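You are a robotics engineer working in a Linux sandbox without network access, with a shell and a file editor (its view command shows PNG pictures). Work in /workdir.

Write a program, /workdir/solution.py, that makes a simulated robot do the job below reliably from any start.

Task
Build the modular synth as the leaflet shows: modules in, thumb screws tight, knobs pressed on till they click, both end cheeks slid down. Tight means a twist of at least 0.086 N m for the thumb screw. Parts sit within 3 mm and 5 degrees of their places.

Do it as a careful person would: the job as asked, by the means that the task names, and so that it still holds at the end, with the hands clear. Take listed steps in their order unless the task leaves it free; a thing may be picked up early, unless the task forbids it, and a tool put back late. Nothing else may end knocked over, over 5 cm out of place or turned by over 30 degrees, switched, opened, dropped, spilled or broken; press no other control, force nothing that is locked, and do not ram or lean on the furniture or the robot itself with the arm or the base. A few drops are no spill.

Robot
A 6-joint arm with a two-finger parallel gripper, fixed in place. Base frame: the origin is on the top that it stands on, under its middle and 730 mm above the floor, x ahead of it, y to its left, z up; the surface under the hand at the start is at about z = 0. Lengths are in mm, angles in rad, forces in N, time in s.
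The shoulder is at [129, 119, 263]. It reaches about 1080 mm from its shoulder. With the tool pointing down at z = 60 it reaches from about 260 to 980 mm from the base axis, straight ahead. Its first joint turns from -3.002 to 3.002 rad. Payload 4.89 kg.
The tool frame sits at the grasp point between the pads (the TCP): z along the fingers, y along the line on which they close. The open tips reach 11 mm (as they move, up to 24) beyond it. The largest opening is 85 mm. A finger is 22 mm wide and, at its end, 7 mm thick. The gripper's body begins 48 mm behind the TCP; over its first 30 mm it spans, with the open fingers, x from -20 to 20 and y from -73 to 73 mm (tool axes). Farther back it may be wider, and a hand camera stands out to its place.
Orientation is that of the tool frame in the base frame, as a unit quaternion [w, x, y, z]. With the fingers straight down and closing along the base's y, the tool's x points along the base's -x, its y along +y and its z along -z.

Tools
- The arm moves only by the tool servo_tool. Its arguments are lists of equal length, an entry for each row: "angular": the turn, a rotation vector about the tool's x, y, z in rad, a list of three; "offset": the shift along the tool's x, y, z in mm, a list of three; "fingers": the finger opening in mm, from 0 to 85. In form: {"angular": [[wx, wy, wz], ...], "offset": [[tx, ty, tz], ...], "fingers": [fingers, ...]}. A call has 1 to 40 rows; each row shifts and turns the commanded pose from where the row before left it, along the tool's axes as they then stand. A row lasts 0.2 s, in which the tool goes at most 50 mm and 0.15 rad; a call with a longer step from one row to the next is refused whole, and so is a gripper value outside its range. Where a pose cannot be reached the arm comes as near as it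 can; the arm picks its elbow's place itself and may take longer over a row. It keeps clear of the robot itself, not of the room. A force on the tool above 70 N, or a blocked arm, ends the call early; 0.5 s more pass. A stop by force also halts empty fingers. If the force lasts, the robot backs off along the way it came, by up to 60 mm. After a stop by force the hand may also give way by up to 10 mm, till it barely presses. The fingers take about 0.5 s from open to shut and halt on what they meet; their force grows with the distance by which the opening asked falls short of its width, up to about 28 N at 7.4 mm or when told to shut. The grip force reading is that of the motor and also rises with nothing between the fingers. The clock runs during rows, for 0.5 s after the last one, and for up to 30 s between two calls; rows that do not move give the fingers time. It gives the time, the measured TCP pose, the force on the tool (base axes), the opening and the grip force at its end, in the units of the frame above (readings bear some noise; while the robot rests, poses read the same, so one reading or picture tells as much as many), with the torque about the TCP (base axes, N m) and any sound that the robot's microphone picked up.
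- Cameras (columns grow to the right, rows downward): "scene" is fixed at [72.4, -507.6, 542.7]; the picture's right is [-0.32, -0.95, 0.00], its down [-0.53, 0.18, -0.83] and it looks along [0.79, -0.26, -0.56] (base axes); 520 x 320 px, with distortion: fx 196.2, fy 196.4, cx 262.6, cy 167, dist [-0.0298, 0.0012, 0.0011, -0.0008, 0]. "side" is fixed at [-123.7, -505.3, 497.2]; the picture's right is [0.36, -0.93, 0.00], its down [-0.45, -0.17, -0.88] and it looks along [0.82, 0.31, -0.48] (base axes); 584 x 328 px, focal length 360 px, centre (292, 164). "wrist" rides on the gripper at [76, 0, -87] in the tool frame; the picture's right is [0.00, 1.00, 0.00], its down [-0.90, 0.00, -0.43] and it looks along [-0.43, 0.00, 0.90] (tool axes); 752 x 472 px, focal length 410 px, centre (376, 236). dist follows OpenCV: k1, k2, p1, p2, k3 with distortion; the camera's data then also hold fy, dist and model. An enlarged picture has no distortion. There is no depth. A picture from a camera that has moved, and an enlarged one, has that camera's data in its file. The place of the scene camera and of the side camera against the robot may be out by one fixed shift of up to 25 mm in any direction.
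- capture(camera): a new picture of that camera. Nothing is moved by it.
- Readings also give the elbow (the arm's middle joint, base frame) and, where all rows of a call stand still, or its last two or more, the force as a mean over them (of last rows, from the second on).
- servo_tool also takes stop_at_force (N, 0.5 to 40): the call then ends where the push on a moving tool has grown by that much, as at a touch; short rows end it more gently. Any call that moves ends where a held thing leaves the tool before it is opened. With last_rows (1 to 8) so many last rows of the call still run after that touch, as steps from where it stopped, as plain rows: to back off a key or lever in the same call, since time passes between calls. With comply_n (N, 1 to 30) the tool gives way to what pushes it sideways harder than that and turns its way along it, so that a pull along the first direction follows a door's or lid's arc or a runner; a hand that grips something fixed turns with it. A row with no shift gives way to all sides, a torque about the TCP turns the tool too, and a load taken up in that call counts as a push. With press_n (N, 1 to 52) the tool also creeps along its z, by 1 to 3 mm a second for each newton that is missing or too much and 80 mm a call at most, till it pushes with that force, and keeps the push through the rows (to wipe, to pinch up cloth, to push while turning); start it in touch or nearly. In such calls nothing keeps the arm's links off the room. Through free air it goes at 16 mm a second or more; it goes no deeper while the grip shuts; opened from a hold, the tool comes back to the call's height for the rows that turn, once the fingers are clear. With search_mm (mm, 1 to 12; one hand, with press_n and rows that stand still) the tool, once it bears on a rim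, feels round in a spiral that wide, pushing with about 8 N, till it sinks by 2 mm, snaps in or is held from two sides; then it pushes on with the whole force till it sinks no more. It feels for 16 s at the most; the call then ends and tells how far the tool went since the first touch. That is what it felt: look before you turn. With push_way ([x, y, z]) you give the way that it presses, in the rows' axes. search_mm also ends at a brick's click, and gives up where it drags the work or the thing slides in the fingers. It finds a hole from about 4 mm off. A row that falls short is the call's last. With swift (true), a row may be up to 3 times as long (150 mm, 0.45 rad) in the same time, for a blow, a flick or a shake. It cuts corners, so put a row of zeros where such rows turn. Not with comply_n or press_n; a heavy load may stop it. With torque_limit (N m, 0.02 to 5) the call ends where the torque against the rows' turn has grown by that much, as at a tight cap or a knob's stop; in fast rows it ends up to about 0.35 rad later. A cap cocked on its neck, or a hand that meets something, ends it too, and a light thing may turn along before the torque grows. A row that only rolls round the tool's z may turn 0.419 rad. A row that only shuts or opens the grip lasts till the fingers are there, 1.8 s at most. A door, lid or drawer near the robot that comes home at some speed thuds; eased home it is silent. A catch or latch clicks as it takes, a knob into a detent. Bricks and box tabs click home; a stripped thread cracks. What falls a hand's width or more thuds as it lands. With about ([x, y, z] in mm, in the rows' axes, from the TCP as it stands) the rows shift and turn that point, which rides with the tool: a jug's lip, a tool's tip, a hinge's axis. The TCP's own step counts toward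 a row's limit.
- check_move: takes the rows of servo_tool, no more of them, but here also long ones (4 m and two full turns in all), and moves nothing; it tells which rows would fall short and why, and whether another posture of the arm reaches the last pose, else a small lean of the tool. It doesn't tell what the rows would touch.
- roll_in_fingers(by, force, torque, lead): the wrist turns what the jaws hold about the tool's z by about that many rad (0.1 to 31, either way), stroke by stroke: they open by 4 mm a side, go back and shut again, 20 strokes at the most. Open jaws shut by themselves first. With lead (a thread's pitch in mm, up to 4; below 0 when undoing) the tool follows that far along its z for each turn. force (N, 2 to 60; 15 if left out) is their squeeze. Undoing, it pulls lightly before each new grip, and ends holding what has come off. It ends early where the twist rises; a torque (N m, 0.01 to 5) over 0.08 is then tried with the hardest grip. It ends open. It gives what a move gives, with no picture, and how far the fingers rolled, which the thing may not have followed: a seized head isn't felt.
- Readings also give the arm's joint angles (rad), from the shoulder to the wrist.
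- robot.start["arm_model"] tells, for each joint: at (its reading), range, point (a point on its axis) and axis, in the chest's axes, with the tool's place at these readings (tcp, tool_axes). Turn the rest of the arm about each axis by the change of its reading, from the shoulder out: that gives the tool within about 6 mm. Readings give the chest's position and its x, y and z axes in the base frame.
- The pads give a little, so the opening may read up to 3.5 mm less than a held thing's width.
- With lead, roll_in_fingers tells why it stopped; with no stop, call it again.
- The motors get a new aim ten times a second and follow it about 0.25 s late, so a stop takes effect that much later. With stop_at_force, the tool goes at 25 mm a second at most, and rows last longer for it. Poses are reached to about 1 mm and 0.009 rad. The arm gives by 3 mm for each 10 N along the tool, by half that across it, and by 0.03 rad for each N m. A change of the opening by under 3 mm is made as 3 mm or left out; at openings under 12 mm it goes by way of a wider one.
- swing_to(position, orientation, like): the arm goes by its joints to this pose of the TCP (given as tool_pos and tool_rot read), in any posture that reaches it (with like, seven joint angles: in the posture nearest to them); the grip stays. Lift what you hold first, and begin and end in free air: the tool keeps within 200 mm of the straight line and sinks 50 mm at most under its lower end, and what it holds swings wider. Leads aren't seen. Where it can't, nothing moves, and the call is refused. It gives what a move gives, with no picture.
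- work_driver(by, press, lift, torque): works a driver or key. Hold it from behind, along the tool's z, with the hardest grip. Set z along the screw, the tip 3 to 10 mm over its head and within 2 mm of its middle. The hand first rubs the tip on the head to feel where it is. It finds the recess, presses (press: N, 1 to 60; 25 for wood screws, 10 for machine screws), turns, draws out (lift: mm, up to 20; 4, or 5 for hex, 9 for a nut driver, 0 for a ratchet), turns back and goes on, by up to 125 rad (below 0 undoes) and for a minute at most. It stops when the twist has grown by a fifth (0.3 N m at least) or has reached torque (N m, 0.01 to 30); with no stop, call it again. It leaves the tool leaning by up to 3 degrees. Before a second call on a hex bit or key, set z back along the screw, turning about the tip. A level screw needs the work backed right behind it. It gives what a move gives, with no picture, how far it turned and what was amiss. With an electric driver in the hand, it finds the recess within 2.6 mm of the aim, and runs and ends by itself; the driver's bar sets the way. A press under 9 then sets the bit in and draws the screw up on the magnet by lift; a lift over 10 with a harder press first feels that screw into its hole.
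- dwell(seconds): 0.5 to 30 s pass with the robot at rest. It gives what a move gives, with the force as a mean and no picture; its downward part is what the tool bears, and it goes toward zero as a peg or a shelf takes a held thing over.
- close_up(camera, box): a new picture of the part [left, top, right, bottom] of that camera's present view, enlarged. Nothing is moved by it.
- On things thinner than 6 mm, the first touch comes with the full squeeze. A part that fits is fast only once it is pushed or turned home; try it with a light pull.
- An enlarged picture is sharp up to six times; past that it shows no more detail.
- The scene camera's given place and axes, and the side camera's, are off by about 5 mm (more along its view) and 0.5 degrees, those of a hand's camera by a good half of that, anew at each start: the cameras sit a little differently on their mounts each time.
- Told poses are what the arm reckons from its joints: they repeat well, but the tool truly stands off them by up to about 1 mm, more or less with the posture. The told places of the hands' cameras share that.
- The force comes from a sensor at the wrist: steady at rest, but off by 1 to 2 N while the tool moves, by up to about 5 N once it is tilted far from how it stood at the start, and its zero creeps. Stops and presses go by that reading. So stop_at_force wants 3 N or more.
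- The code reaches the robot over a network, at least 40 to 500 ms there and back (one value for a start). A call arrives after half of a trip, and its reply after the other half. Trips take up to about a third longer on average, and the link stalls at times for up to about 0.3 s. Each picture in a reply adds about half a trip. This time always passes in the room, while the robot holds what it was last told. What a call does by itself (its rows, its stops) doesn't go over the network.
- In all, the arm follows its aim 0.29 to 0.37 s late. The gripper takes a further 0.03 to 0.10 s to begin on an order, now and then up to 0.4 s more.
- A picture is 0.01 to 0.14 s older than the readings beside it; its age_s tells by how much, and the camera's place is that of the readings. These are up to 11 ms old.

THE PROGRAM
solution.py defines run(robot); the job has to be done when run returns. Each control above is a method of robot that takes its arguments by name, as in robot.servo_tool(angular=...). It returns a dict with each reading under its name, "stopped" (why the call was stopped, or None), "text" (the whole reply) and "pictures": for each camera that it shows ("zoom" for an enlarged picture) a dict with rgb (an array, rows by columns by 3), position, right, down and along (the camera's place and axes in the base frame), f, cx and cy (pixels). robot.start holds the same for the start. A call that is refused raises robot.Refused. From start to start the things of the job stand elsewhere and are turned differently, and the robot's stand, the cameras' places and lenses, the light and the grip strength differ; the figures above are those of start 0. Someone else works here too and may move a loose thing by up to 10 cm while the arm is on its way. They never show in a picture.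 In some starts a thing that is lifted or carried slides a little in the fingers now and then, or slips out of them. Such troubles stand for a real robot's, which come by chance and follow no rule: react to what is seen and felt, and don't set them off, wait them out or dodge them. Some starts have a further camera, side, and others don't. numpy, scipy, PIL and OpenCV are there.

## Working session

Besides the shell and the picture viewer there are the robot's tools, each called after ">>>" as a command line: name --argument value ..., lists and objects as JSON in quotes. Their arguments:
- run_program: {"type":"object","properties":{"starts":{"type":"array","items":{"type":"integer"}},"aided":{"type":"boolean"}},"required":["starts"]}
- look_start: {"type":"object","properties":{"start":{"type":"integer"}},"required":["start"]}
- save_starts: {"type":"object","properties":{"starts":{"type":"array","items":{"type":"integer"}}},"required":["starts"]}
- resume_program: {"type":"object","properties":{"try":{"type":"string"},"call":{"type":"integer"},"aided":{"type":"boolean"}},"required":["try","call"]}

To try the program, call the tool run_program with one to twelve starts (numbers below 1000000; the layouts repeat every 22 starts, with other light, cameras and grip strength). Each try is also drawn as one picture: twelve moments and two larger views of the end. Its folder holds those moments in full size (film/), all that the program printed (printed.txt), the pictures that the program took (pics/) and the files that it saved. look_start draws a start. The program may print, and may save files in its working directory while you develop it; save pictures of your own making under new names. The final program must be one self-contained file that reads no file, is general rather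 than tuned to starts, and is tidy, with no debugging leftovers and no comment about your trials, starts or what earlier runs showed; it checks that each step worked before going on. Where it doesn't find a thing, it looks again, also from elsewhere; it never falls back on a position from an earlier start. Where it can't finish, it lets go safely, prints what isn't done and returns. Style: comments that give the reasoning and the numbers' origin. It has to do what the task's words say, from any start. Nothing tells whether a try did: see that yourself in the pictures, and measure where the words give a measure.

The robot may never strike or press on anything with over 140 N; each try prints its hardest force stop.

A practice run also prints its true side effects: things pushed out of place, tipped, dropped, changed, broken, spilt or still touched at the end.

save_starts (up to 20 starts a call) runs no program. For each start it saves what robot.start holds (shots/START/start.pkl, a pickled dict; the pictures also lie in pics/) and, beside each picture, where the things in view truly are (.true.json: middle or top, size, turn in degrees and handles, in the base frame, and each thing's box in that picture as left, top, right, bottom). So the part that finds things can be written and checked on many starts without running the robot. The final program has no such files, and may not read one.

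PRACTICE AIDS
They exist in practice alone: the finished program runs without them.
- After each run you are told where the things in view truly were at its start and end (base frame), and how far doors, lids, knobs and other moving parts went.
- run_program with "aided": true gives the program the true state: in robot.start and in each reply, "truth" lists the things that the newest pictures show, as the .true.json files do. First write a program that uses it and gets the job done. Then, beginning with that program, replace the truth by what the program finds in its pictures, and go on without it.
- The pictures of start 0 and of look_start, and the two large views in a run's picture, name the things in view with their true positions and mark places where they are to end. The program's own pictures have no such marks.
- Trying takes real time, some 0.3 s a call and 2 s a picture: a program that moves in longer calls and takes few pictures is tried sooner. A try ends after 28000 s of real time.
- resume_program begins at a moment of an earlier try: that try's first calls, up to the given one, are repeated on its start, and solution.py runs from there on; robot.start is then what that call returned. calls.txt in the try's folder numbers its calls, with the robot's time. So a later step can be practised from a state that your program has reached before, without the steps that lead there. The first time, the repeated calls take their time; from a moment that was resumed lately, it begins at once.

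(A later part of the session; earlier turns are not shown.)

View /workdir/v/a.png

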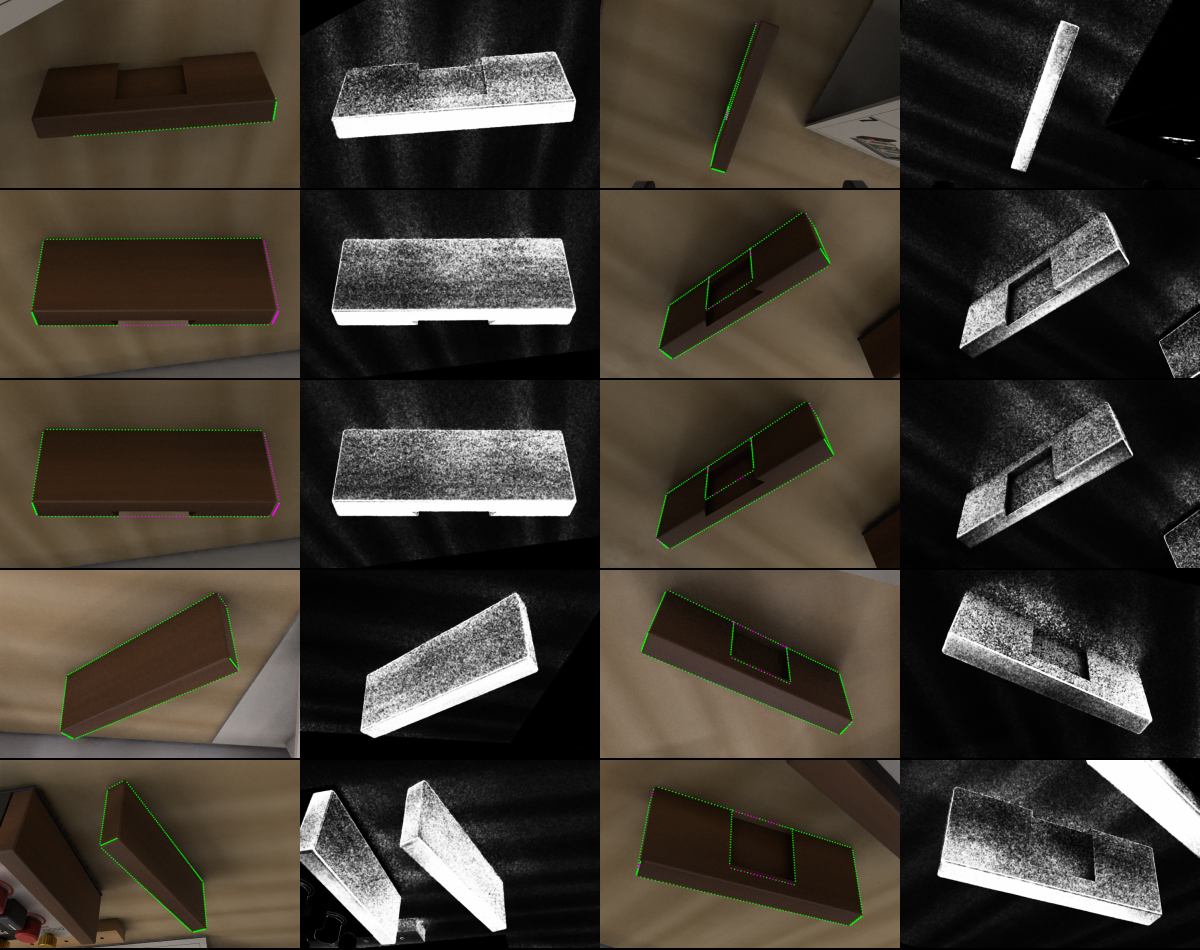

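```bash
cd /workdir && ls && wc -l src/*.py && cat src/00_head.py src/10_geometry.py
```

```text
base.py
build.py
c0.npy
data
dev_collect.py
dev_tail.py
dv.py
e1.py
e2.py
ed.py
ev.py
geo0.py
lg.sh
lint.py
mont.py
p.py
pics
py
rs.py
runs
shots
solution.py
src
st1.py
st2.py
start0
t1.py
t10.py
t11.py
t12.py
t13.py
t14.py
t15.py
t16.py
t17.py
t18.py
t19.py
t2.py
t20.py
t21.py
t22.py
t23.py
t24.py
t25.py
t26.py
t27.py
t28.py
t29.py
t3.py
t30.py
t31.py
t32.py
t33.py
t34.py
t35.py
t36.py
t37.py
t38.py
t39.py
t4.py
t40.py
t41.py
t42.py
t43.py
t44.py
t45.py
t46.py
t5.py
t6.py
t7.py
t8.py
t9.py
tools_truth.py
v
x1.py
x2.py
x3.py
x4.py
     9 src/00_head.py
   149 src/10_geometry.py
   281 src/20_shapes.py
   270 src/30_fit.py
   339 src/40_survey.py
   464 src/50_plan.py
    99 src/60_arm.py
   532 src/70_job.py
  2143 total
"""Builds the modular synth: four modules, four thumb screws, eight knobs and two end cheeks.

Only the wrist camera is used. An overview from ten places finds the parts by their colours; each one is
then measured from close by, by laying the edges of its known shape on the picture. A planner picks a
grasp that also works at the part's seat, and where there is none, it first sets the part down in a free
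place. Part and seat are measured together just before they meet, the last millimetres go by touch, and
every step is checked before the next one begins. After any mishap the table is looked over anew.
"""

import collections
import contextlib
import copy
import functools
import heapq
import itertools

import cv2
import numpy as np
from scipy import ndimage, optimize, spatial
from scipy.spatial.transform import Rotation

X, Y, Z = np.eye(3)
DEG = np.pi / 180


class Trouble(Exception):
    """A step did not work. The message says which, and what was seen or felt."""


class Lost(Trouble):
    """A thing is not where it was last seen."""


class Blocked(Trouble):
    """The arm cannot get to where it is sent."""


def best(pairs):
    """Of pairs of a rating and something, the one that is rated highest."""
    return max(pairs, key=lambda pair: pair[0])


# ------------------------------------------------------------------------------------------------
# Poses: 4 x 4 matrices, lengths in mm
# ------------------------------------------------------------------------------------------------

def pose(axes=np.eye(3), place=(0, 0, 0)):
    matrix = np.eye(4)
    matrix[:3, :3], matrix[:3, 3] = axes, place
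    return matrix


def shift(place):
    return pose(place=place)


def turn(vector):
    return pose(Rotation.from_rotvec(vector).as_matrix())


def flat(x, y, yaw, z=0.0):
    """The pose of a thing that stands level."""
    return shift((x, y, z)) @ turn(yaw * Z)


def inverse(frame):
    return pose(frame[:3, :3].T, -frame[:3, :3].T @ frame[:3, 3])


def apply(frame, points):
    return np.asarray(points, float) @ frame[:3, :3].T + frame[:3, 3]


def unit(vectors):
    return vectors / np.maximum(np.linalg.norm(vectors, axis=-1, keepdims=True), 1e-9)


def yaw_of(frame):
    return np.arctan2(frame[1, 0], frame[0, 0])


def heading(angle):
    return np.array([np.cos(angle), np.sin(angle), 0.0])


def turn_between(first, second):
    """The rotation vector from one pose to another, in the first one's axes."""
    return Rotation.from_matrix(first[:3, :3].T @ second[:3, :3]).as_rotvec()


def distance(first, second):
    return np.linalg.norm(first[:3, 3] - second[:3, 3])


def angle_between(first, second):
    return np.linalg.norm(turn_between(first, second))


def downward(yaw, pitch=0.0, roll=0.0):
    """Tool axes with the fingers down and the camera looking towards yaw.

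    A positive pitch swings the fingertips back towards the camera's side, which puts the camera on top.
    """
    return turn(yaw * Z) @ pose(np.diag([-1.0, 1.0, -1.0])) @ turn(pitch * Y) @ turn(roll * X)


class Kinematics:
    """The arm in closed form: a turning base, three parallel joints and two more at the wrist."""

    def __init__(self, start):
        model = start["arm_model"]
        points, axes = np.array(model["point"]), np.array(model["axis"])
        tcp, across = np.array(model["tcp"]), axes[1]
        wrist = points[6] + axes[6] * ((points[5] - points[6]) @ axes[6])
        self.shoulder = points[0] + start["chest position"]
        self.upper, self.fore, self.link = (
            np.linalg.norm(np.cross(far - near, across))
            for near, far in ((points[1], points[3]), (points[3], points[4]), (points[4], wrist)))
        self.sideways = (wrist - points[0]) @ across
        self.tool = np.linalg.norm(tcp - wrist)
        self.ranges = np.delete(model["range"], 2, axis=0)     # the third entry is a dummy joint

    def chain(self, joints):
        """The tool's pose, the elbow, the forearm's end and the arm's sideways direction."""
        base, lift, bend, pitch, swing, roll = joints
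        out, across = heading(base), heading(base + np.pi / 2)
        elbow = self.shoulder + self.upper * (np.sin(lift) * out + np.cos(lift) * Z)
        end = elbow + self.fore * (np.sin(lift + bend) * out + np.cos(lift + bend) * Z)
        frame = turn(base * Z) @ turn((lift + bend - pitch) * Y)
        wrist = end + self.link * frame[:3, 0] + self.sideways * across
        frame = frame @ turn((np.pi / 2 - swing) * X) @ downward(-roll)
        return pose(frame[:3, :3], wrist + self.tool * frame[:3, 2]), elbow, end, across

    def solve(self, tool):
        """Joint angles for a tool pose in the start's posture, or None if there are none to spare."""
        along = tool[:3, 2]
        wrist = tool[:3, 3] - self.tool * along - self.shoulder
        radius = np.hypot(wrist[0], wrist[1])
        if radius < 1.2 * self.sideways:
            return None
        base = np.arctan2(wrist[1], wrist[0]) - np.arcsin(self.sideways / radius)
        out, across = heading(base), heading(base + np.pi / 2)
        swing = np.arccos(np.clip(along @ across, -1, 1))
        lean = np.arctan2(-along @ out, -along[2])
        ahead, up = wrist @ out - self.link * np.cos(lean), wrist[2] + self.link * np.sin(lean)
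        cosine = (ahead ** 2 + up ** 2 - self.upper ** 2 - self.fore ** 2) / (2 * self.upper * self.fore)
        if abs(cosine) > 1 or np.sin(swing) < 0.3:
            return None
        bend = np.arccos(cosine)
        lift = np.arctan2(ahead, up) - np.arctan2(self.fore * np.sin(bend), self.upper + self.fore * cosine)
        back = -(np.cos(lean) * out - np.sin(lean) * Z)
        roll = np.arctan2(np.cross(along, back) @ tool[:3, 0], back @ tool[:3, 0])
        joints = np.array([base, lift, bend, lift + bend - lean, swing, roll])
        # The elbow needs more room than the rest: nearly straight, it swings far for a millimetre, and
        # folded, it brings the wrist against the shoulder.
        spare = np.array([0.05, 0.05, 0.13, 0.05, 0.05, 0.08])
        inside = (joints > self.ranges[:, 0] + spare) & (joints < self.ranges[:, 1] - spare)
        return joints if inside.all() else None
```

```bash
cd /workdir && cat src/20_shapes.py src/30_fit.py
```

```text
# ------------------------------------------------------------------------------------------------
# Shapes: the kit's parts and the hand, as measured in close pictures from several sides
# ------------------------------------------------------------------------------------------------

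def box(xs, ys, zs, is_round=False):
    low, high = np.sort([xs, ys, zs]).T
    return [*(low + high) / 2, *(high - low) / 2, is_round]


def rod(radius, zs, x=0.0, y=0.0):
    return box((x - radius, x + radius), (y - radius, y + radius), zs, True)


def span(half):
    return -half, half


def line(first, second, step=3.0):
    """Edge samples are rows of a point and the edge's direction there."""
    first, second = np.array(first, float), np.array(second, float)
    count = max(1, round(np.linalg.norm(second - first) / step))
    points = first + np.outer((np.arange(count) + 0.5) / count, second - first)
    return np.c_[points, np.tile(unit(second - first), (count, 1))]


def path(corners, step=3.0):
    return np.vstack([line(first, second, step) for first, second in zip(corners, corners[1:])])


def oblong(xs, ys, z, step=3.0):
    return path([(xs[i], ys[j], z) for i, j in ((0, 0), (1, 0), (1, 1), (0, 1), (0, 0))], step)


def circle(radius, z, x=0.0, y=0.0, count=16):
    angles = (np.arange(count) + 0.5) * 2 * np.pi / count
    cos, sin = np.cos(angles), np.sin(angles)
    return np.c_[x + radius * cos, y + radius * sin, np.full(count, z), -sin, cos, np.zeros(count)]


class Shape:
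    """Solids (boxes and rods along z) for touching and hiding, and the edges that a camera sees.

    Some outlines depend on the line of sight: flanks lists (radius, from, to) for round things, and
    rounding is the radius of the edges of a block that shows no sharp edge but its silhouette. The
    edges in under lie in deep shadow unless the thing has toppled and is seen from its side or below.
    """

    def __init__(self, solids, edges=(np.zeros((0, 6)),), flanks=(), rounding=0.0, under=()):
        self.solids = solids = np.array(solids, float)
        self.middles, self.halves, self.is_round = solids[:, :3], solids[:, 3:6], solids[:, 6] > 0
        self.edges, self.flanks, self.rounding, self.under = np.vstack(edges), flanks, rounding, under
        self.low, self.high = (self.middles - self.halves).min(axis=0), (self.middles + self.halves).max(axis=0)
        self.middle, self.radius = (self.low + self.high) / 2, np.linalg.norm(self.high - self.low) / 2
        self.bulk = np.average(self.middles, axis=0, weights=self.halves.prod(axis=1))

    def gap(self, points):
        """The distance from each point to the nearest solid, below zero inside."""
        offsets = np.abs(points[:, None] - self.middles)
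        beyond = offsets - self.halves
        radial = np.hypot(offsets[..., 0], offsets[..., 1]) - self.halves[:, 0]
        beyond[..., 0] = np.where(self.is_round, radial, beyond[..., 0])
        beyond[..., 1] = np.where(self.is_round, -np.inf, beyond[..., 1])
        outside = np.linalg.norm(np.maximum(beyond, 0), axis=2)
        return (outside + np.minimum(beyond.max(axis=2), 0)).min(axis=1)

    def hides(self, eye, points, swell):
        """Which points lie behind the solids, grown by swell, as seen from eye."""
        rays, start, halves = (points - eye)[:, None] + 1e-9, eye - self.middles, self.halves + swell
        first, second = (-halves - start) / rays, (halves - start) / rays
        enter, leave = np.minimum(first, second).max(axis=2), np.maximum(first, second).min(axis=2)
        square = (rays[..., :2] ** 2).sum(axis=2)
        nearest = -(rays[..., :2] * start[:, :2]).sum(axis=2) / square
        chord = nearest ** 2 - ((start[:, :2] ** 2).sum(axis=1) - halves[:, 0] ** 2) / square
        chord = np.where(self.is_round, np.sign(chord) * np.sqrt(np.abs(chord)), np.inf)
        enter, leave = np.maximum(enter, nearest - chord), np.minimum(leave, nearest + chord)
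        return (np.maximum(enter, 0) < np.minimum(leave, 1)).any(axis=1)

    def outline(self, eye):
        """The edge samples that the shape itself does not hide from eye."""
        edges = [self.edges, *(self.under if unit(eye - self.middle)[2] < 0.4 else ())]
        for radius, low, high in self.flanks:
            reach = np.hypot(eye[0], eye[1])
            for side in (-1, 1) if reach > 2 * radius else ():
                x, y, _ = radius * heading(np.arctan2(eye[1], eye[0]) + side * np.arccos(radius / reach))
                edges.append(line((x, y, low), (x, y, high), step=0.8))
        for along, first, second in (np.roll(np.eye(3), roll, axis=0) for roll in range(3) if self.rounding):
            core = self.halves[0] - self.rounding
            for one, other in itertools.product((first, -first), (second, -second)):
                middle = self.middles[0] + (one + other) * core
                if (one @ (eye - middle)) * (other @ (eye - middle)) < 0:
                    out = unit(np.cross(along, eye - middle))
                    middle = middle + self.rounding * out * np.sign(out @ (one + other))
                    edges.append(line(middle - along * core, middle + along * core, step=2))
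        edges = np.vstack(edges)
        return edges[~self.hides(eye, edges[:, :3], -0.25 - 0.3 * self.rounding)]

    def skin(self, index, step):
        """Points about step apart all over one solid."""
        half = self.halves[index]
        axes = [np.linspace(-size, size, int(np.ceil(2 * size / step)) + 1) for size in half]
        points = np.stack(np.meshgrid(*axes), axis=-1).reshape(-1, 3)
        points = points[(np.abs(points) > half - 1e-6).any(axis=1)]
        if self.is_round[index]:
            points[:, :2] *= half[0] / np.maximum(np.hypot(points[:, :1], points[:, 1:2]), half[0])
        return points + self.middles[index]

    def points(self):
        return np.vstack([self.skin(index, max(self.radius / 7, 4)) for index in range(len(self.solids))])


# The skiff: x along its rails, y towards the rear rail, which has the threaded holes.
BAYS = (-76.95, -25.65, 25.65, 76.95)
RAIL_TOP, RAIL_END, FLOOR_TOP = 52.0, 106.7, 7.0
HOLE_Y, SHAFT_Y, JACK = 58.9, 25.0, (16.0, -51.0)
SKIFF = Shape(
    [box(span(RAIL_END), span(68.8), (0, RAIL_TOP)), box(span(124), span(69), (0, FLOOR_TOP)),
     box(span(113.2), span(24), (0, 49.5))],
    [oblong(span(RAIL_END), (side * 51.2, side * 68.8), RAIL_TOP) for side in (-1, 1)]
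    + [circle(1.9, RAIL_TOP, x, HOLE_Y, count=10) for x in BAYS])

# A module: a can under a panel with a handle and two shafts. Its y is the skiff's once it is seated.
PANEL_TOP, PANEL_THICK = 28.0, 2.0
MODULE = Shape(
    [box(span(25.15), span(64.2), (PANEL_TOP - PANEL_THICK, PANEL_TOP)), box(span(22), span(50), (0, 26.5)),
     box(span(6), span(11), (27, 47.5))]
    + [rod(radius, (27, top), 0, y) for y in span(SHAFT_Y) for radius, top in ((3, 43), (5.5, 31))]
    + [rod(4, (27, 30.7), x, JACK[1]) for x in span(JACK[0])],
    [oblong(span(25.15), span(64.2), PANEL_TOP)]
    + [circle(radius, PANEL_TOP, 0, y, count=24) for y in span(SHAFT_Y) for radius in (10.6, 12.5)]
    + [circle(2.5, PANEL_TOP, 0, y, count=10) for y in span(HOLE_Y)]
    + [circle(radius, 30.7, x, JACK[1], count=10) for x in span(JACK[0]) for radius in (1.6, 3.9)],
    under=[oblong(span(25.15), span(64.2), PANEL_TOP - PANEL_THICK), oblong(span(22), span(50), 0),
           oblong(span(6), span(11), 47.5)] + [line((x, y, 1), (x, y, 25)) for x in span(22) for y in span(50)])
MODULE_SEATED = RAIL_TOP - (PANEL_TOP - PANEL_THICK)


@functools.cache
def skiff_with(modules):
    """The skiff and its first modules as one shape, for their panels hide most of its own edges."""
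    offsets = [np.array([x, 0, MODULE_SEATED, 0, 0, 0, 0]) for x in BAYS[:modules]]
    return Shape(np.vstack([SKIFF.solids, *(MODULE.solids + offset for offset in offsets)]),
                 [SKIFF.edges, *(MODULE.edges + offset[:6] for offset in offsets)])


# An end cheek: its slot opens downward and towards -x.
CHEEK_HALF, CHEEK_TOP, SLOT_HALF = 8.0, 56.0, 21.0
CHEEK = Shape(
    [box(span(CHEEK_HALF), span(68.8), (0.4, CHEEK_TOP - 0.4))],
    [line((-CHEEK_HALF, y, 0), (-CHEEK_HALF, y, 44), step=2) for y in span(SLOT_HALF)]
    + [line((-CHEEK_HALF, -SLOT_HALF, 46), (-CHEEK_HALF, SLOT_HALF, 46), step=2)]
    + [line((-6.5, y, CHEEK_TOP - 0.7), (6.5, y, CHEEK_TOP - 0.7), step=0.7) for y in span(68.7)], rounding=1.5)
# The wood round the slot, which is 6.4 mm deep.
SLOTTED = Shape(
    [box((-1.6, CHEEK_HALF), span(68.8), (0, CHEEK_TOP)), box(span(CHEEK_HALF), span(68.8), (46, CHEEK_TOP))]
    + [box(span(CHEEK_HALF), (side * SLOT_HALF, side * 68.8), (0, CHEEK_TOP)) for side in (-1, 1)])

# A thumb screw stands on its tip: shank, collar and knurled head.
SCREW = Shape(
    [rod(1.8, (0, 10.5)), rod(4.9, (10, 14.5)), rod(7.9, (14, 23.8))],
    [circle(7.9, 14, count=32), circle(7.7, 23.8, count=32), circle(4.9, 10, count=20), circle(0.85, 0, count=8)],
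    [(1.8, 1.5, 10), (4.9, 10, 14), (7.9, 14, 23.5)])

KNOB_TOP = 17.0
KNOB = Shape(
    [rod(9.5, (0, 15.4)), rod(8, (15, KNOB_TOP))],
    [circle(9.5, 0, count=32), circle(9.5, 15.4, count=32), circle(8, KNOB_TOP, count=32), circle(3.2, 0, count=24)],
    [(9.5, 0, 15.4)])


def resting(shape, degrees, axis=Y):
    """A shape's pose on the table when it is tipped over by so much, with its bulk above the origin."""
    tipped = turn(degrees * DEG * axis)
    x, y, _ = apply(tipped, shape.bulk)
    return shift((-x, -y, -apply(tipped, shape.points)[:, 2].min())) @ tipped


# How each part can come to rest, by stages. From the first it can be taken to its seat, and each other
# one is a quarter turn of the hand or less from the one before. The angles follow from the solids.
RESTS = {
    MODULE: [[resting(MODULE, angle) for angle in angles] for angles in ((0,), span(83), (*span(134.5), 180))],
    CHEEK: [[resting(CHEEK, 0)], [resting(CHEEK, angle, X) for angle in span(90)],
            [resting(CHEEK, angle) for angle in (*span(90), 180)]],
    SCREW: [[resting(SCREW, angle)] for angle in (90, 180)],
    KNOB: [[resting(KNOB, angle)] for angle in (0, 90, 180)],
}

# A wooden strip, in whose holes screws may stand.
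STRIP_TOP, STRIP_HOLES = 18.0, (-75.0, -25.0, 25.0, 75.0)
STRIP = Shape(
    [box(span(100), span(17.8), (0, STRIP_TOP))],
    [oblong(span(100), span(17.8), STRIP_TOP)] + [circle(2.5, STRIP_TOP, x, count=8) for x in STRIP_HOLES])

# A leaflet's sheet, from the middle of its lower edge. It leans back by 30 degrees on a hollow stand.
LEAFLET_HALF, LEAFLET_LENGTH, LEAFLET_LEAN, LEAFLET_FOOT = 210.0, 304.0, 30 * DEG, 195.0
LEAFLET = Shape(
    [box(span(LEAFLET_HALF), (-4, 0), (0, LEAFLET_LENGTH)),
     box(span(LEAFLET_HALF - 20), (-100, 0), (0, LEAFLET_LENGTH))],
    [path([(x, 0, z) for x, z in ((-LEAFLET_HALF, LEAFLET_LENGTH), (-LEAFLET_HALF, 0), (LEAFLET_HALF, 0),
                                  (LEAFLET_HALF, LEAFLET_LENGTH))], step=8)])

PAD_HALF, PAD_THICK = 11.0, 7.0


def tip_depth(opening):
    """How far the fingertips reach beyond the TCP. They swing on links of 57 mm, farthest near 10 mm."""
    return 24 - 57.15 + np.sqrt(57.15 ** 2 - (opening / 2 - 4.9) ** 2)


class Hand:
    """The gripper, its camera and the last wrist joint in the tool frame, at one opening."""

    def __init__(self, opening):
        tip, inner = tip_depth(opening), opening / 2
        # Each solid with the room that it has to keep and the spacing of the points that stand for it.
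        parts = [(box(span(20), span(40), (-95, -46)), 5, 15), (rod(38, (-135, -78)), 6, 14),
                 (rod(40, (-200, -135)), 10, 20), (box((36, 99), span(13), (-120, -83)), 6, 12),
                 (box((-56, -36), span(20), (-126, -82)), 6, 14)]
        for side in (-1, 1):
            def finger(half, near, far, zs):
                return box(span(half), (side * near, side * far), zs)
            parts += [(finger(PAD_HALF, inner, inner + PAD_THICK, (tip - 37.5, tip)), 0.7, 5),
                      (finger(7.5, inner + PAD_THICK, inner + 13.5, (tip - 40, tip - 4.5)), 1.2, 6),
                      (finger(14, inner, inner + 33, (tip - 58, tip - 39)), 3, 10),
                      (finger(14, 35, 62 + opening / 8, (-85, tip - 55)), 4, 15)]
        self.shape = Shape([solid for solid, _, _ in parts])
        skins = [self.shape.skin(index, step) for index, (_, _, step) in enumerate(parts)]
        self.points = np.vstack(skins)
        self.room = np.concatenate([np.full(len(skin), part[1]) for skin, part in zip(skins, parts)])
        # Only the fingers may go so low that they could meet a small thing that was overlooked.
        self.floor = self.room + 20 * (self.room > 3)
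        # What can come between the camera and the work: the fingers, with their links' front edges.
        self.fingers = Shape([solid for solid, _, _ in parts[5:]])


@functools.cache
def hand_at(opening):
    return Hand(opening)


class Thing:
    """A named shape at a pose."""

    def __init__(self, name, shape, frame):
        self.name, self.shape, self.frame = name, shape, frame

    def at(self, frame):
        return Thing(self.name, self.shape, frame)

    @property
    def middle(self):
        return apply(self.frame, self.shape.middle)

    @property
    def bulk(self):
        return apply(self.frame, self.shape.bulk)

    @property
    def points(self):
        return apply(self.frame, self.shape.points)

    @property
    def stage(self):
        """At which stage of RESTS a part is. One that leans on something is past them all."""
        up = self.frame[2, :3]
        up = np.array([-np.hypot(up[0], up[1]), 0, up[2]]) if self.shape.flanks else up
        stages = [stage for stage, rests in enumerate(RESTS[self.shape]) for rest in rests if rest[2, :3] @ up > 0.99]
        return 0 if up[2] > 0.99 else min(stages, default=len(RESTS[self.shape]))

    def gap(self, points):
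        return self.shape.gap(apply(inverse(self.frame), points))

    def hides(self, eye, points, swell):
        into = inverse(self.frame)
        return self.shape.hides(apply(into, eye), apply(into, points), swell)

    def outline(self, eye):
        edges = self.shape.outline(apply(inverse(self.frame), eye))
        return apply(self.frame, edges[:, :3]), edges[:, 3:] @ self.frame[:3, :3].T


# ------------------------------------------------------------------------------------------------
# Measuring: a shape's edges are laid on the edges in pictures
# ------------------------------------------------------------------------------------------------

class Lens:
    """What all pictures share: the camera's error on its mount, and the table's colour as it shows."""

    def __init__(self):
        self.error, self.table = np.eye(4), np.zeros(3)


class Picture:
    def __init__(self, data, lens, tool, opening, carried=None):
        axes = Rotation.from_matrix(np.array([data["right"], data["down"], data["along"]]).T).as_matrix()
        self.told, self.lens, self.tool = pose(axes, data["position"]), lens, tool
        self.focal, self.centre = data["f"], np.array([data["cx"], data["cy"]])
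        self.size = np.array(data["rgb"].shape[1::-1])
        # In logarithms, dim light and a colour cast are only offsets. The 10 tames the grain in black.
        self.shades = np.log(cv2.GaussianBlur(data["rgb"].astype(np.float32), (0, 0), 0.7) + 10)
        # What rides with the camera and blocks its view.
        self.blinds = [Thing("fingers", hand_at(round(opening)).fingers, tool)] + [carried] * (carried is not None)

    @property
    def camera(self):
        return self.told @ self.lens.error

    @property
    def eye(self):
        return self.camera[:3, 3]

    def of_carried(self):
        """The same picture, for measuring what the hand carries rather than what lies behind it."""
        picture = copy.copy(self)
        picture.blinds = self.blinds[:1]
        return picture

    def project(self, points):
        local = apply(inverse(self.camera), points)
        return self.centre + self.focal * local[..., :2] / np.maximum(local[..., 2:], 1e-3)

    def ground(self):
        """For each pixel, the point of the table's plane that it shows."""
        columns, rows = ((np.arange(size) + 0.5 - centre) / self.focal for size, centre in zip(self.size, self.centre))
        rays = np.dstack([*np.meshgrid(columns, rows), np.ones(self.size[::-1])]) @ self.camera[:3, :3].T
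        return self.eye - rays * self.eye[2] / np.minimum(rays[..., 2:], -1e-6)

    def sample(self, points, image=None):
        """The image's values where the points show; NaN outside of it."""
        pixels = self.project(points).astype(np.float32) - 0.5    # OpenCV counts from pixel middles
        image = self.shades if image is None else image
        values = cv2.remap(image, pixels.reshape(len(pixels), -1, 2), None, cv2.INTER_LINEAR,
                           borderMode=cv2.BORDER_CONSTANT, borderValue=(np.nan,) * 4)
        return values.reshape(pixels.shape[:-1] + image.shape[2:])

    def tints(self):
        """Red over green, blue over green, and brightness."""
        mixing = np.array([[1, -1, 0], [0, -1, 1], [1 / 3] * 3], np.float32)
        return cv2.GaussianBlur(self.shades, (0, 0), 0.8) @ mixing.T

    def likeness(self, colour, points=None):
        """From 1 where a pixel, or a point, has the colour to 0 where it is well beyond its spread."""
        tints = self.tints if points is None else self.sample(points, self.tints)
        middle, spread = np.float32(self.lens.table + colour[0]), np.float32(colour[1])
        return 1 / (1 + (((tints - middle) / spread) ** 2).sum(axis=-1) ** 3)

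    def silhouette(self, thing, margin):
        """A mask of the pixels that a thing covers, grown by margin pixels."""
        mask = np.zeros(self.size[::-1], np.uint8)
        for index, half in enumerate(thing.shape.halves):
            points = apply(thing.frame, thing.shape.skin(index, min(half.max() / 2, 20)))
            points = points[(points - self.eye) @ self.camera[:3, 2] > 20]
            if len(points):
                cv2.fillConvexPoly(mask, cv2.convexHull(np.int32(self.project(points))), 1)
        return cv2.dilate(mask, np.ones((2 * margin + 1,) * 2, np.uint8)) > 0

    def shows(self, points, thing, others):
        """Which points on or near a thing are within the picture and not behind anything else."""
        pixels = self.project(points)
        seen = ((pixels > 3) & (pixels < self.size - 3)).all(axis=1)
        for blind in self.blinds:
            seen[seen] = ~blind.hides(self.eye, points[seen], 0.6)
        seen[seen] = in_sight(self.eye, points[seen], thing, others)
        return seen


def in_sight(eye, points, thing, others):
    seen, sight = np.ones(len(points), bool), unit(thing.middle - eye)
    for other in others:
        offset = other.middle - eye
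        if offset @ offset - (offset @ sight) ** 2 < (other.shape.radius + thing.shape.radius) ** 2:
            seen[seen] = ~other.hides(eye, points[seen], -0.25)
    return seen


class Trace:
    """What one picture shows across each visible bit of a thing's edges, within reach mm of them."""

    def __init__(self, thing, picture, others, reach):
        points, along = thing.outline(picture.eye)
        across = np.cross(unit(points - picture.eye), along)
        keep = picture.shows(points, thing, others) & (np.linalg.norm(across, axis=1) > 0.25)
        self.picture, self.points, self.across = picture, points[keep], unit(across[keep])
        pixel = np.linalg.norm(thing.middle - picture.eye) / picture.focal
        # An edge is found to under a pixel; the shapes themselves are true to about 0.15 mm.
        self.noise = max(0.6 * pixel, 0.15)
        step = max(0.7 * pixel, 0.08)
        self.steps = np.arange(-int(reach / step) - 3, int(reach / step) + 4) * step
        self.peaks = self.places = np.zeros((0, len(self.steps)))
        if keep.any():
            lines = self.points[:, None] + self.steps[:, None] * self.across[:, None]
            shades = np.mean([picture.sample(lines + pixel * aside * along[keep, None]) for aside in (-1.5, 0, 1.5)], 0)
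            # An edge is judged in logarithms, but placed in plain values: in logarithms, blur would
            # shift it to its dark side.
            slope, plain = (np.nan_to_num(np.linalg.norm(np.gradient(values, axis=1), axis=2)) * pixel / step
                            for values in (shades, np.exp(shades)))
            before, after = np.roll(plain, 1, axis=1), np.roll(plain, -1, axis=1)
            is_peak = (plain > before) & (plain >= after)
            is_peak[:, [0, 1, -2, -1]] = False
            # Grain and soft shadows stay under 0.02 a pixel; the faintest true edges have about 0.04.
            self.peaks = is_peak * slope ** 4 / (slope ** 4 + 0.035 ** 4) * (1 - 0.3 / (1 + 8 * slope))
            bend = np.where(is_peak, 4 * plain - 2 * (before + after), np.inf)
            self.places = self.steps + step * (after - before) / bend

    def score(self, moves, blur):
        """How much edge lies under the samples for each row of moves, which shifts each one across."""
        nearness = np.exp(-0.5 * ((self.steps[:, None] - self.steps) / max(blur, self.noise)) ** 2)
        spread = (self.peaks[:, None] * nearness).max(axis=2)
        index = np.rint((moves - self.steps[0]) / (self.steps[1] - self.steps[0])).astype(int)
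        inside = (index >= 0) & (index < len(self.steps))
        return (spread[np.arange(len(spread)), index * inside] * inside).sum(axis=1)

    def nearest(self, moves, blur):
        """For each sample, shifted across by its move: where the best edge near it is, and its weight."""
        weights = self.peaks * np.exp(-0.5 * ((self.places - moves[:, None]) / blur) ** 2)
        chosen = np.arange(len(weights)), weights.argmax(axis=1)
        return self.places[chosen], weights[chosen]


def twisted(frame, pivot, twist):
    """A pose shifted by twist[:3] and turned about the pivot by twist[3:], in the base's axes."""
    return shift(pivot + twist[:3]) @ turn(twist[3:]) @ shift(-pivot) @ frame


def twists_along(frame, shifts, turns):
    """Six twists: shifts along a frame's axes and turns about them, of the given sizes."""
    return np.kron(np.eye(2), frame[:3, :3].T) * np.r_[shifts, turns][:, None]


def settle(traces, slopes, start):
    """Least squares on the nearest edges, from start. Each unknown is expected within about 1."""
    unknowns = start
    for blur in (3.0, 2.5, 2.0, 1.5, 1.5):
        matrix, vector = np.eye(len(start)), np.zeros(len(start))
        for trace, slope in zip(traces, slopes):
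            places, weights = trace.nearest(slope @ unknowns, blur * trace.noise)
            # Neighbouring samples share their errors, so ten of them count as one.
            weighted = slope.T * weights / trace.noise ** 2 / 10
            matrix, vector = matrix + weighted @ slope, vector + weighted @ places
        unknowns = np.linalg.solve(matrix, vector)
    return unknowns


def borne_out(thing, pictures, others):
    """For each visible bit of a thing's edges, from 0 to 1: how clearly a picture shows it there."""
    traces = [Trace(thing, picture, others, 1.0) for picture in pictures]
    return np.concatenate([trace.nearest(np.zeros(len(trace.points)), 2 * trace.noise)[1] for trace in traces])


def support(thing, pictures, others):
    """About 0.6 to 0.9 where a thing is, under 0.3 where it is not or where little of it is visible."""
    weights = borne_out(thing, pictures, others)
    return weights.sum() / max(len(weights), 30)


def fit(thing, pictures, others, twists, pivot=None, reach=6.0):
    """The thing moved to where its edges match best.

    It may move along each of the twists by up to its length, which shifts edges by about reach.
    The first three are searched on a grid, coarse and then fine, and then all are settled.
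    """
    pivot, twists = thing.middle if pivot is None else pivot, np.array(twists)
    searched = min(3, len(twists))
    grid = np.stack(np.meshgrid(*[np.linspace(-1, 1, 13)] * searched), axis=-1).reshape(-1, searched)
    for scale in (1.0, 0.3, 0.0):
        traces = [Trace(thing, picture, others, max(1.6 * reach * scale, 1.5)) for picture in pictures]
        traces = [trace for trace in traces if len(trace.points)]
        if not traces:
            break
        slopes = [np.c_[trace.across, np.cross(trace.points - pivot, trace.across)] @ twists.T for trace in traces]
        unknowns = np.zeros(len(twists))
        if scale:
            scores = sum(trace.score(scale * grid @ slope[:, :searched].T, scale * reach / 7)
                         for trace, slope in zip(traces, slopes))
            # Among equal matches, the least move wins.
            unknowns[:searched] = scale * grid[np.argmax(scores * (1 - 0.02 * (grid ** 2).sum(axis=1)))]
        if scale < 1:
            unknowns = settle(traces, slopes, unknowns)
        thing = thing.at(twisted(thing.frame, pivot, unknowns @ twists))
    return thing


def fit_resting(thing, pictures, others, reach=6.0):
    """Fit a thing that can only slide and spin on what it rests on."""
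    twists = [[reach, 0, 0, 0, 0, 0], [0, reach, 0, 0, 0, 0]]
    if not thing.shape.flanks or abs(thing.frame[2, 2]) < 0.9:
        twists.append([0, 0, 0, 0, 0, min(reach / thing.shape.radius, 0.35)])
    return fit(thing, pictures, others, twists, reach=reach)


def fit_held(thing, picture, pads):
    """Fit a thing between the pads, which leave it free only to slide and to swing about their middle.

    One view tells depth poorly. So the thing is taken to sit as it did unless a slide fits clearly
    better, and to slide only up or down, as its weight or a touch would move it.
    """
    closing = picture.tool[:3, 1]
    ahead = unit(np.cross(closing, Z))
    axes = pose(np.c_[ahead, closing, np.cross(ahead, closing)])
    x, y, z, *abouts = twists_along(axes, (1.2, 1.0, 1.0), (0.006, 0.02, 0.006))

    def rated(guess):
        seen = fit(guess, [picture], [], [x, y, z, *abouts], pads, reach=2)
        return support(seen, [picture], []), seen

    # Each step of swing moves the far end by about 3 mm. A slide of over 7 mm would have dropped it.
    step = np.r_[0, 0, 0, 3 / thing.shape.radius * closing]
    swung = [thing.at(twisted(thing.frame, pads, turns * step)) for turns in range(-2, 3)]
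    stayed = rated(thing)
    slid = best(rated(fit(guess, [picture], [], [x, 7 * z, step, y / 2], pads)) for guess in swung)
    return slid if slid[0] > stayed[0] + 0.06 else stayed


def calibrate(lens, skiff, pictures):
    """Find the camera's error on its mount from several views of the skiff, which is returned refitted.

    The error is the same in the camera's axes for all views, while the skiff's is the same in the
    base's axes. Turning and tilting the hand between the views tells the two apart, and the camera's
    roll shows in views that have the skiff far to one side.
    """
    views = []
    for picture in pictures:
        # Each view alone first: the skiff as it seems to stand there is where its edges are to be sought.
        seeming = fit(skiff, [picture], [], twists_along(picture.camera, (12, 12, 12), (0.01,) * 3), reach=12)
        if support(seeming, [picture], []) > 0.7:
            trace, into = Trace(seeming, picture, [], 1.5), inverse(picture.camera)
            places, weights = trace.nearest(np.zeros(len(trace.points)), 2 * trace.noise)
            views.append((picture.told, apply(inverse(seeming.frame), trace.points),
                          apply(into, trace.points + places[:, None] * trace.across),
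                          trace.across @ into[:3, :3].T * np.sqrt(weights[:, None] / 10) / trace.noise))
    # The expected sizes of the twists: the task gives the camera's, the table is within a millimetre of
    # z = 0, and the arm adds a small error of its own to each view.
    sizes = np.array([[4, 4, 4, 0.005, 0.005, 0.005], [20, 20, 0.5, 0.001, 0.001, 0.1],
                      *[[0.4, 0.4, 0.4, 0.001, 0.001, 0.001]] * len(views)])

    def poses(unknowns):
        error, *twists = unknowns.reshape(-1, 6) * sizes
        frame = twisted(skiff.frame, skiff.middle, twists[0])
        return shift(error[:3]) @ turn(error[3:]), frame, [twisted(frame, skiff.middle, twist) for twist in twists[1:]]

    def misses(unknowns):
        error, _, frames = poses(unknowns)
        rows = [((apply(inverse(told @ error) @ frame, model) - seen) * across).sum(axis=1)
                for frame, (told, model, seen, across) in zip(frames, views)]
        return np.concatenate([*rows, unknowns])

    lens.error, frame, _ = poses(optimize.least_squares(misses, np.zeros(sizes.size)).x)
    return skiff.at(frame)
```

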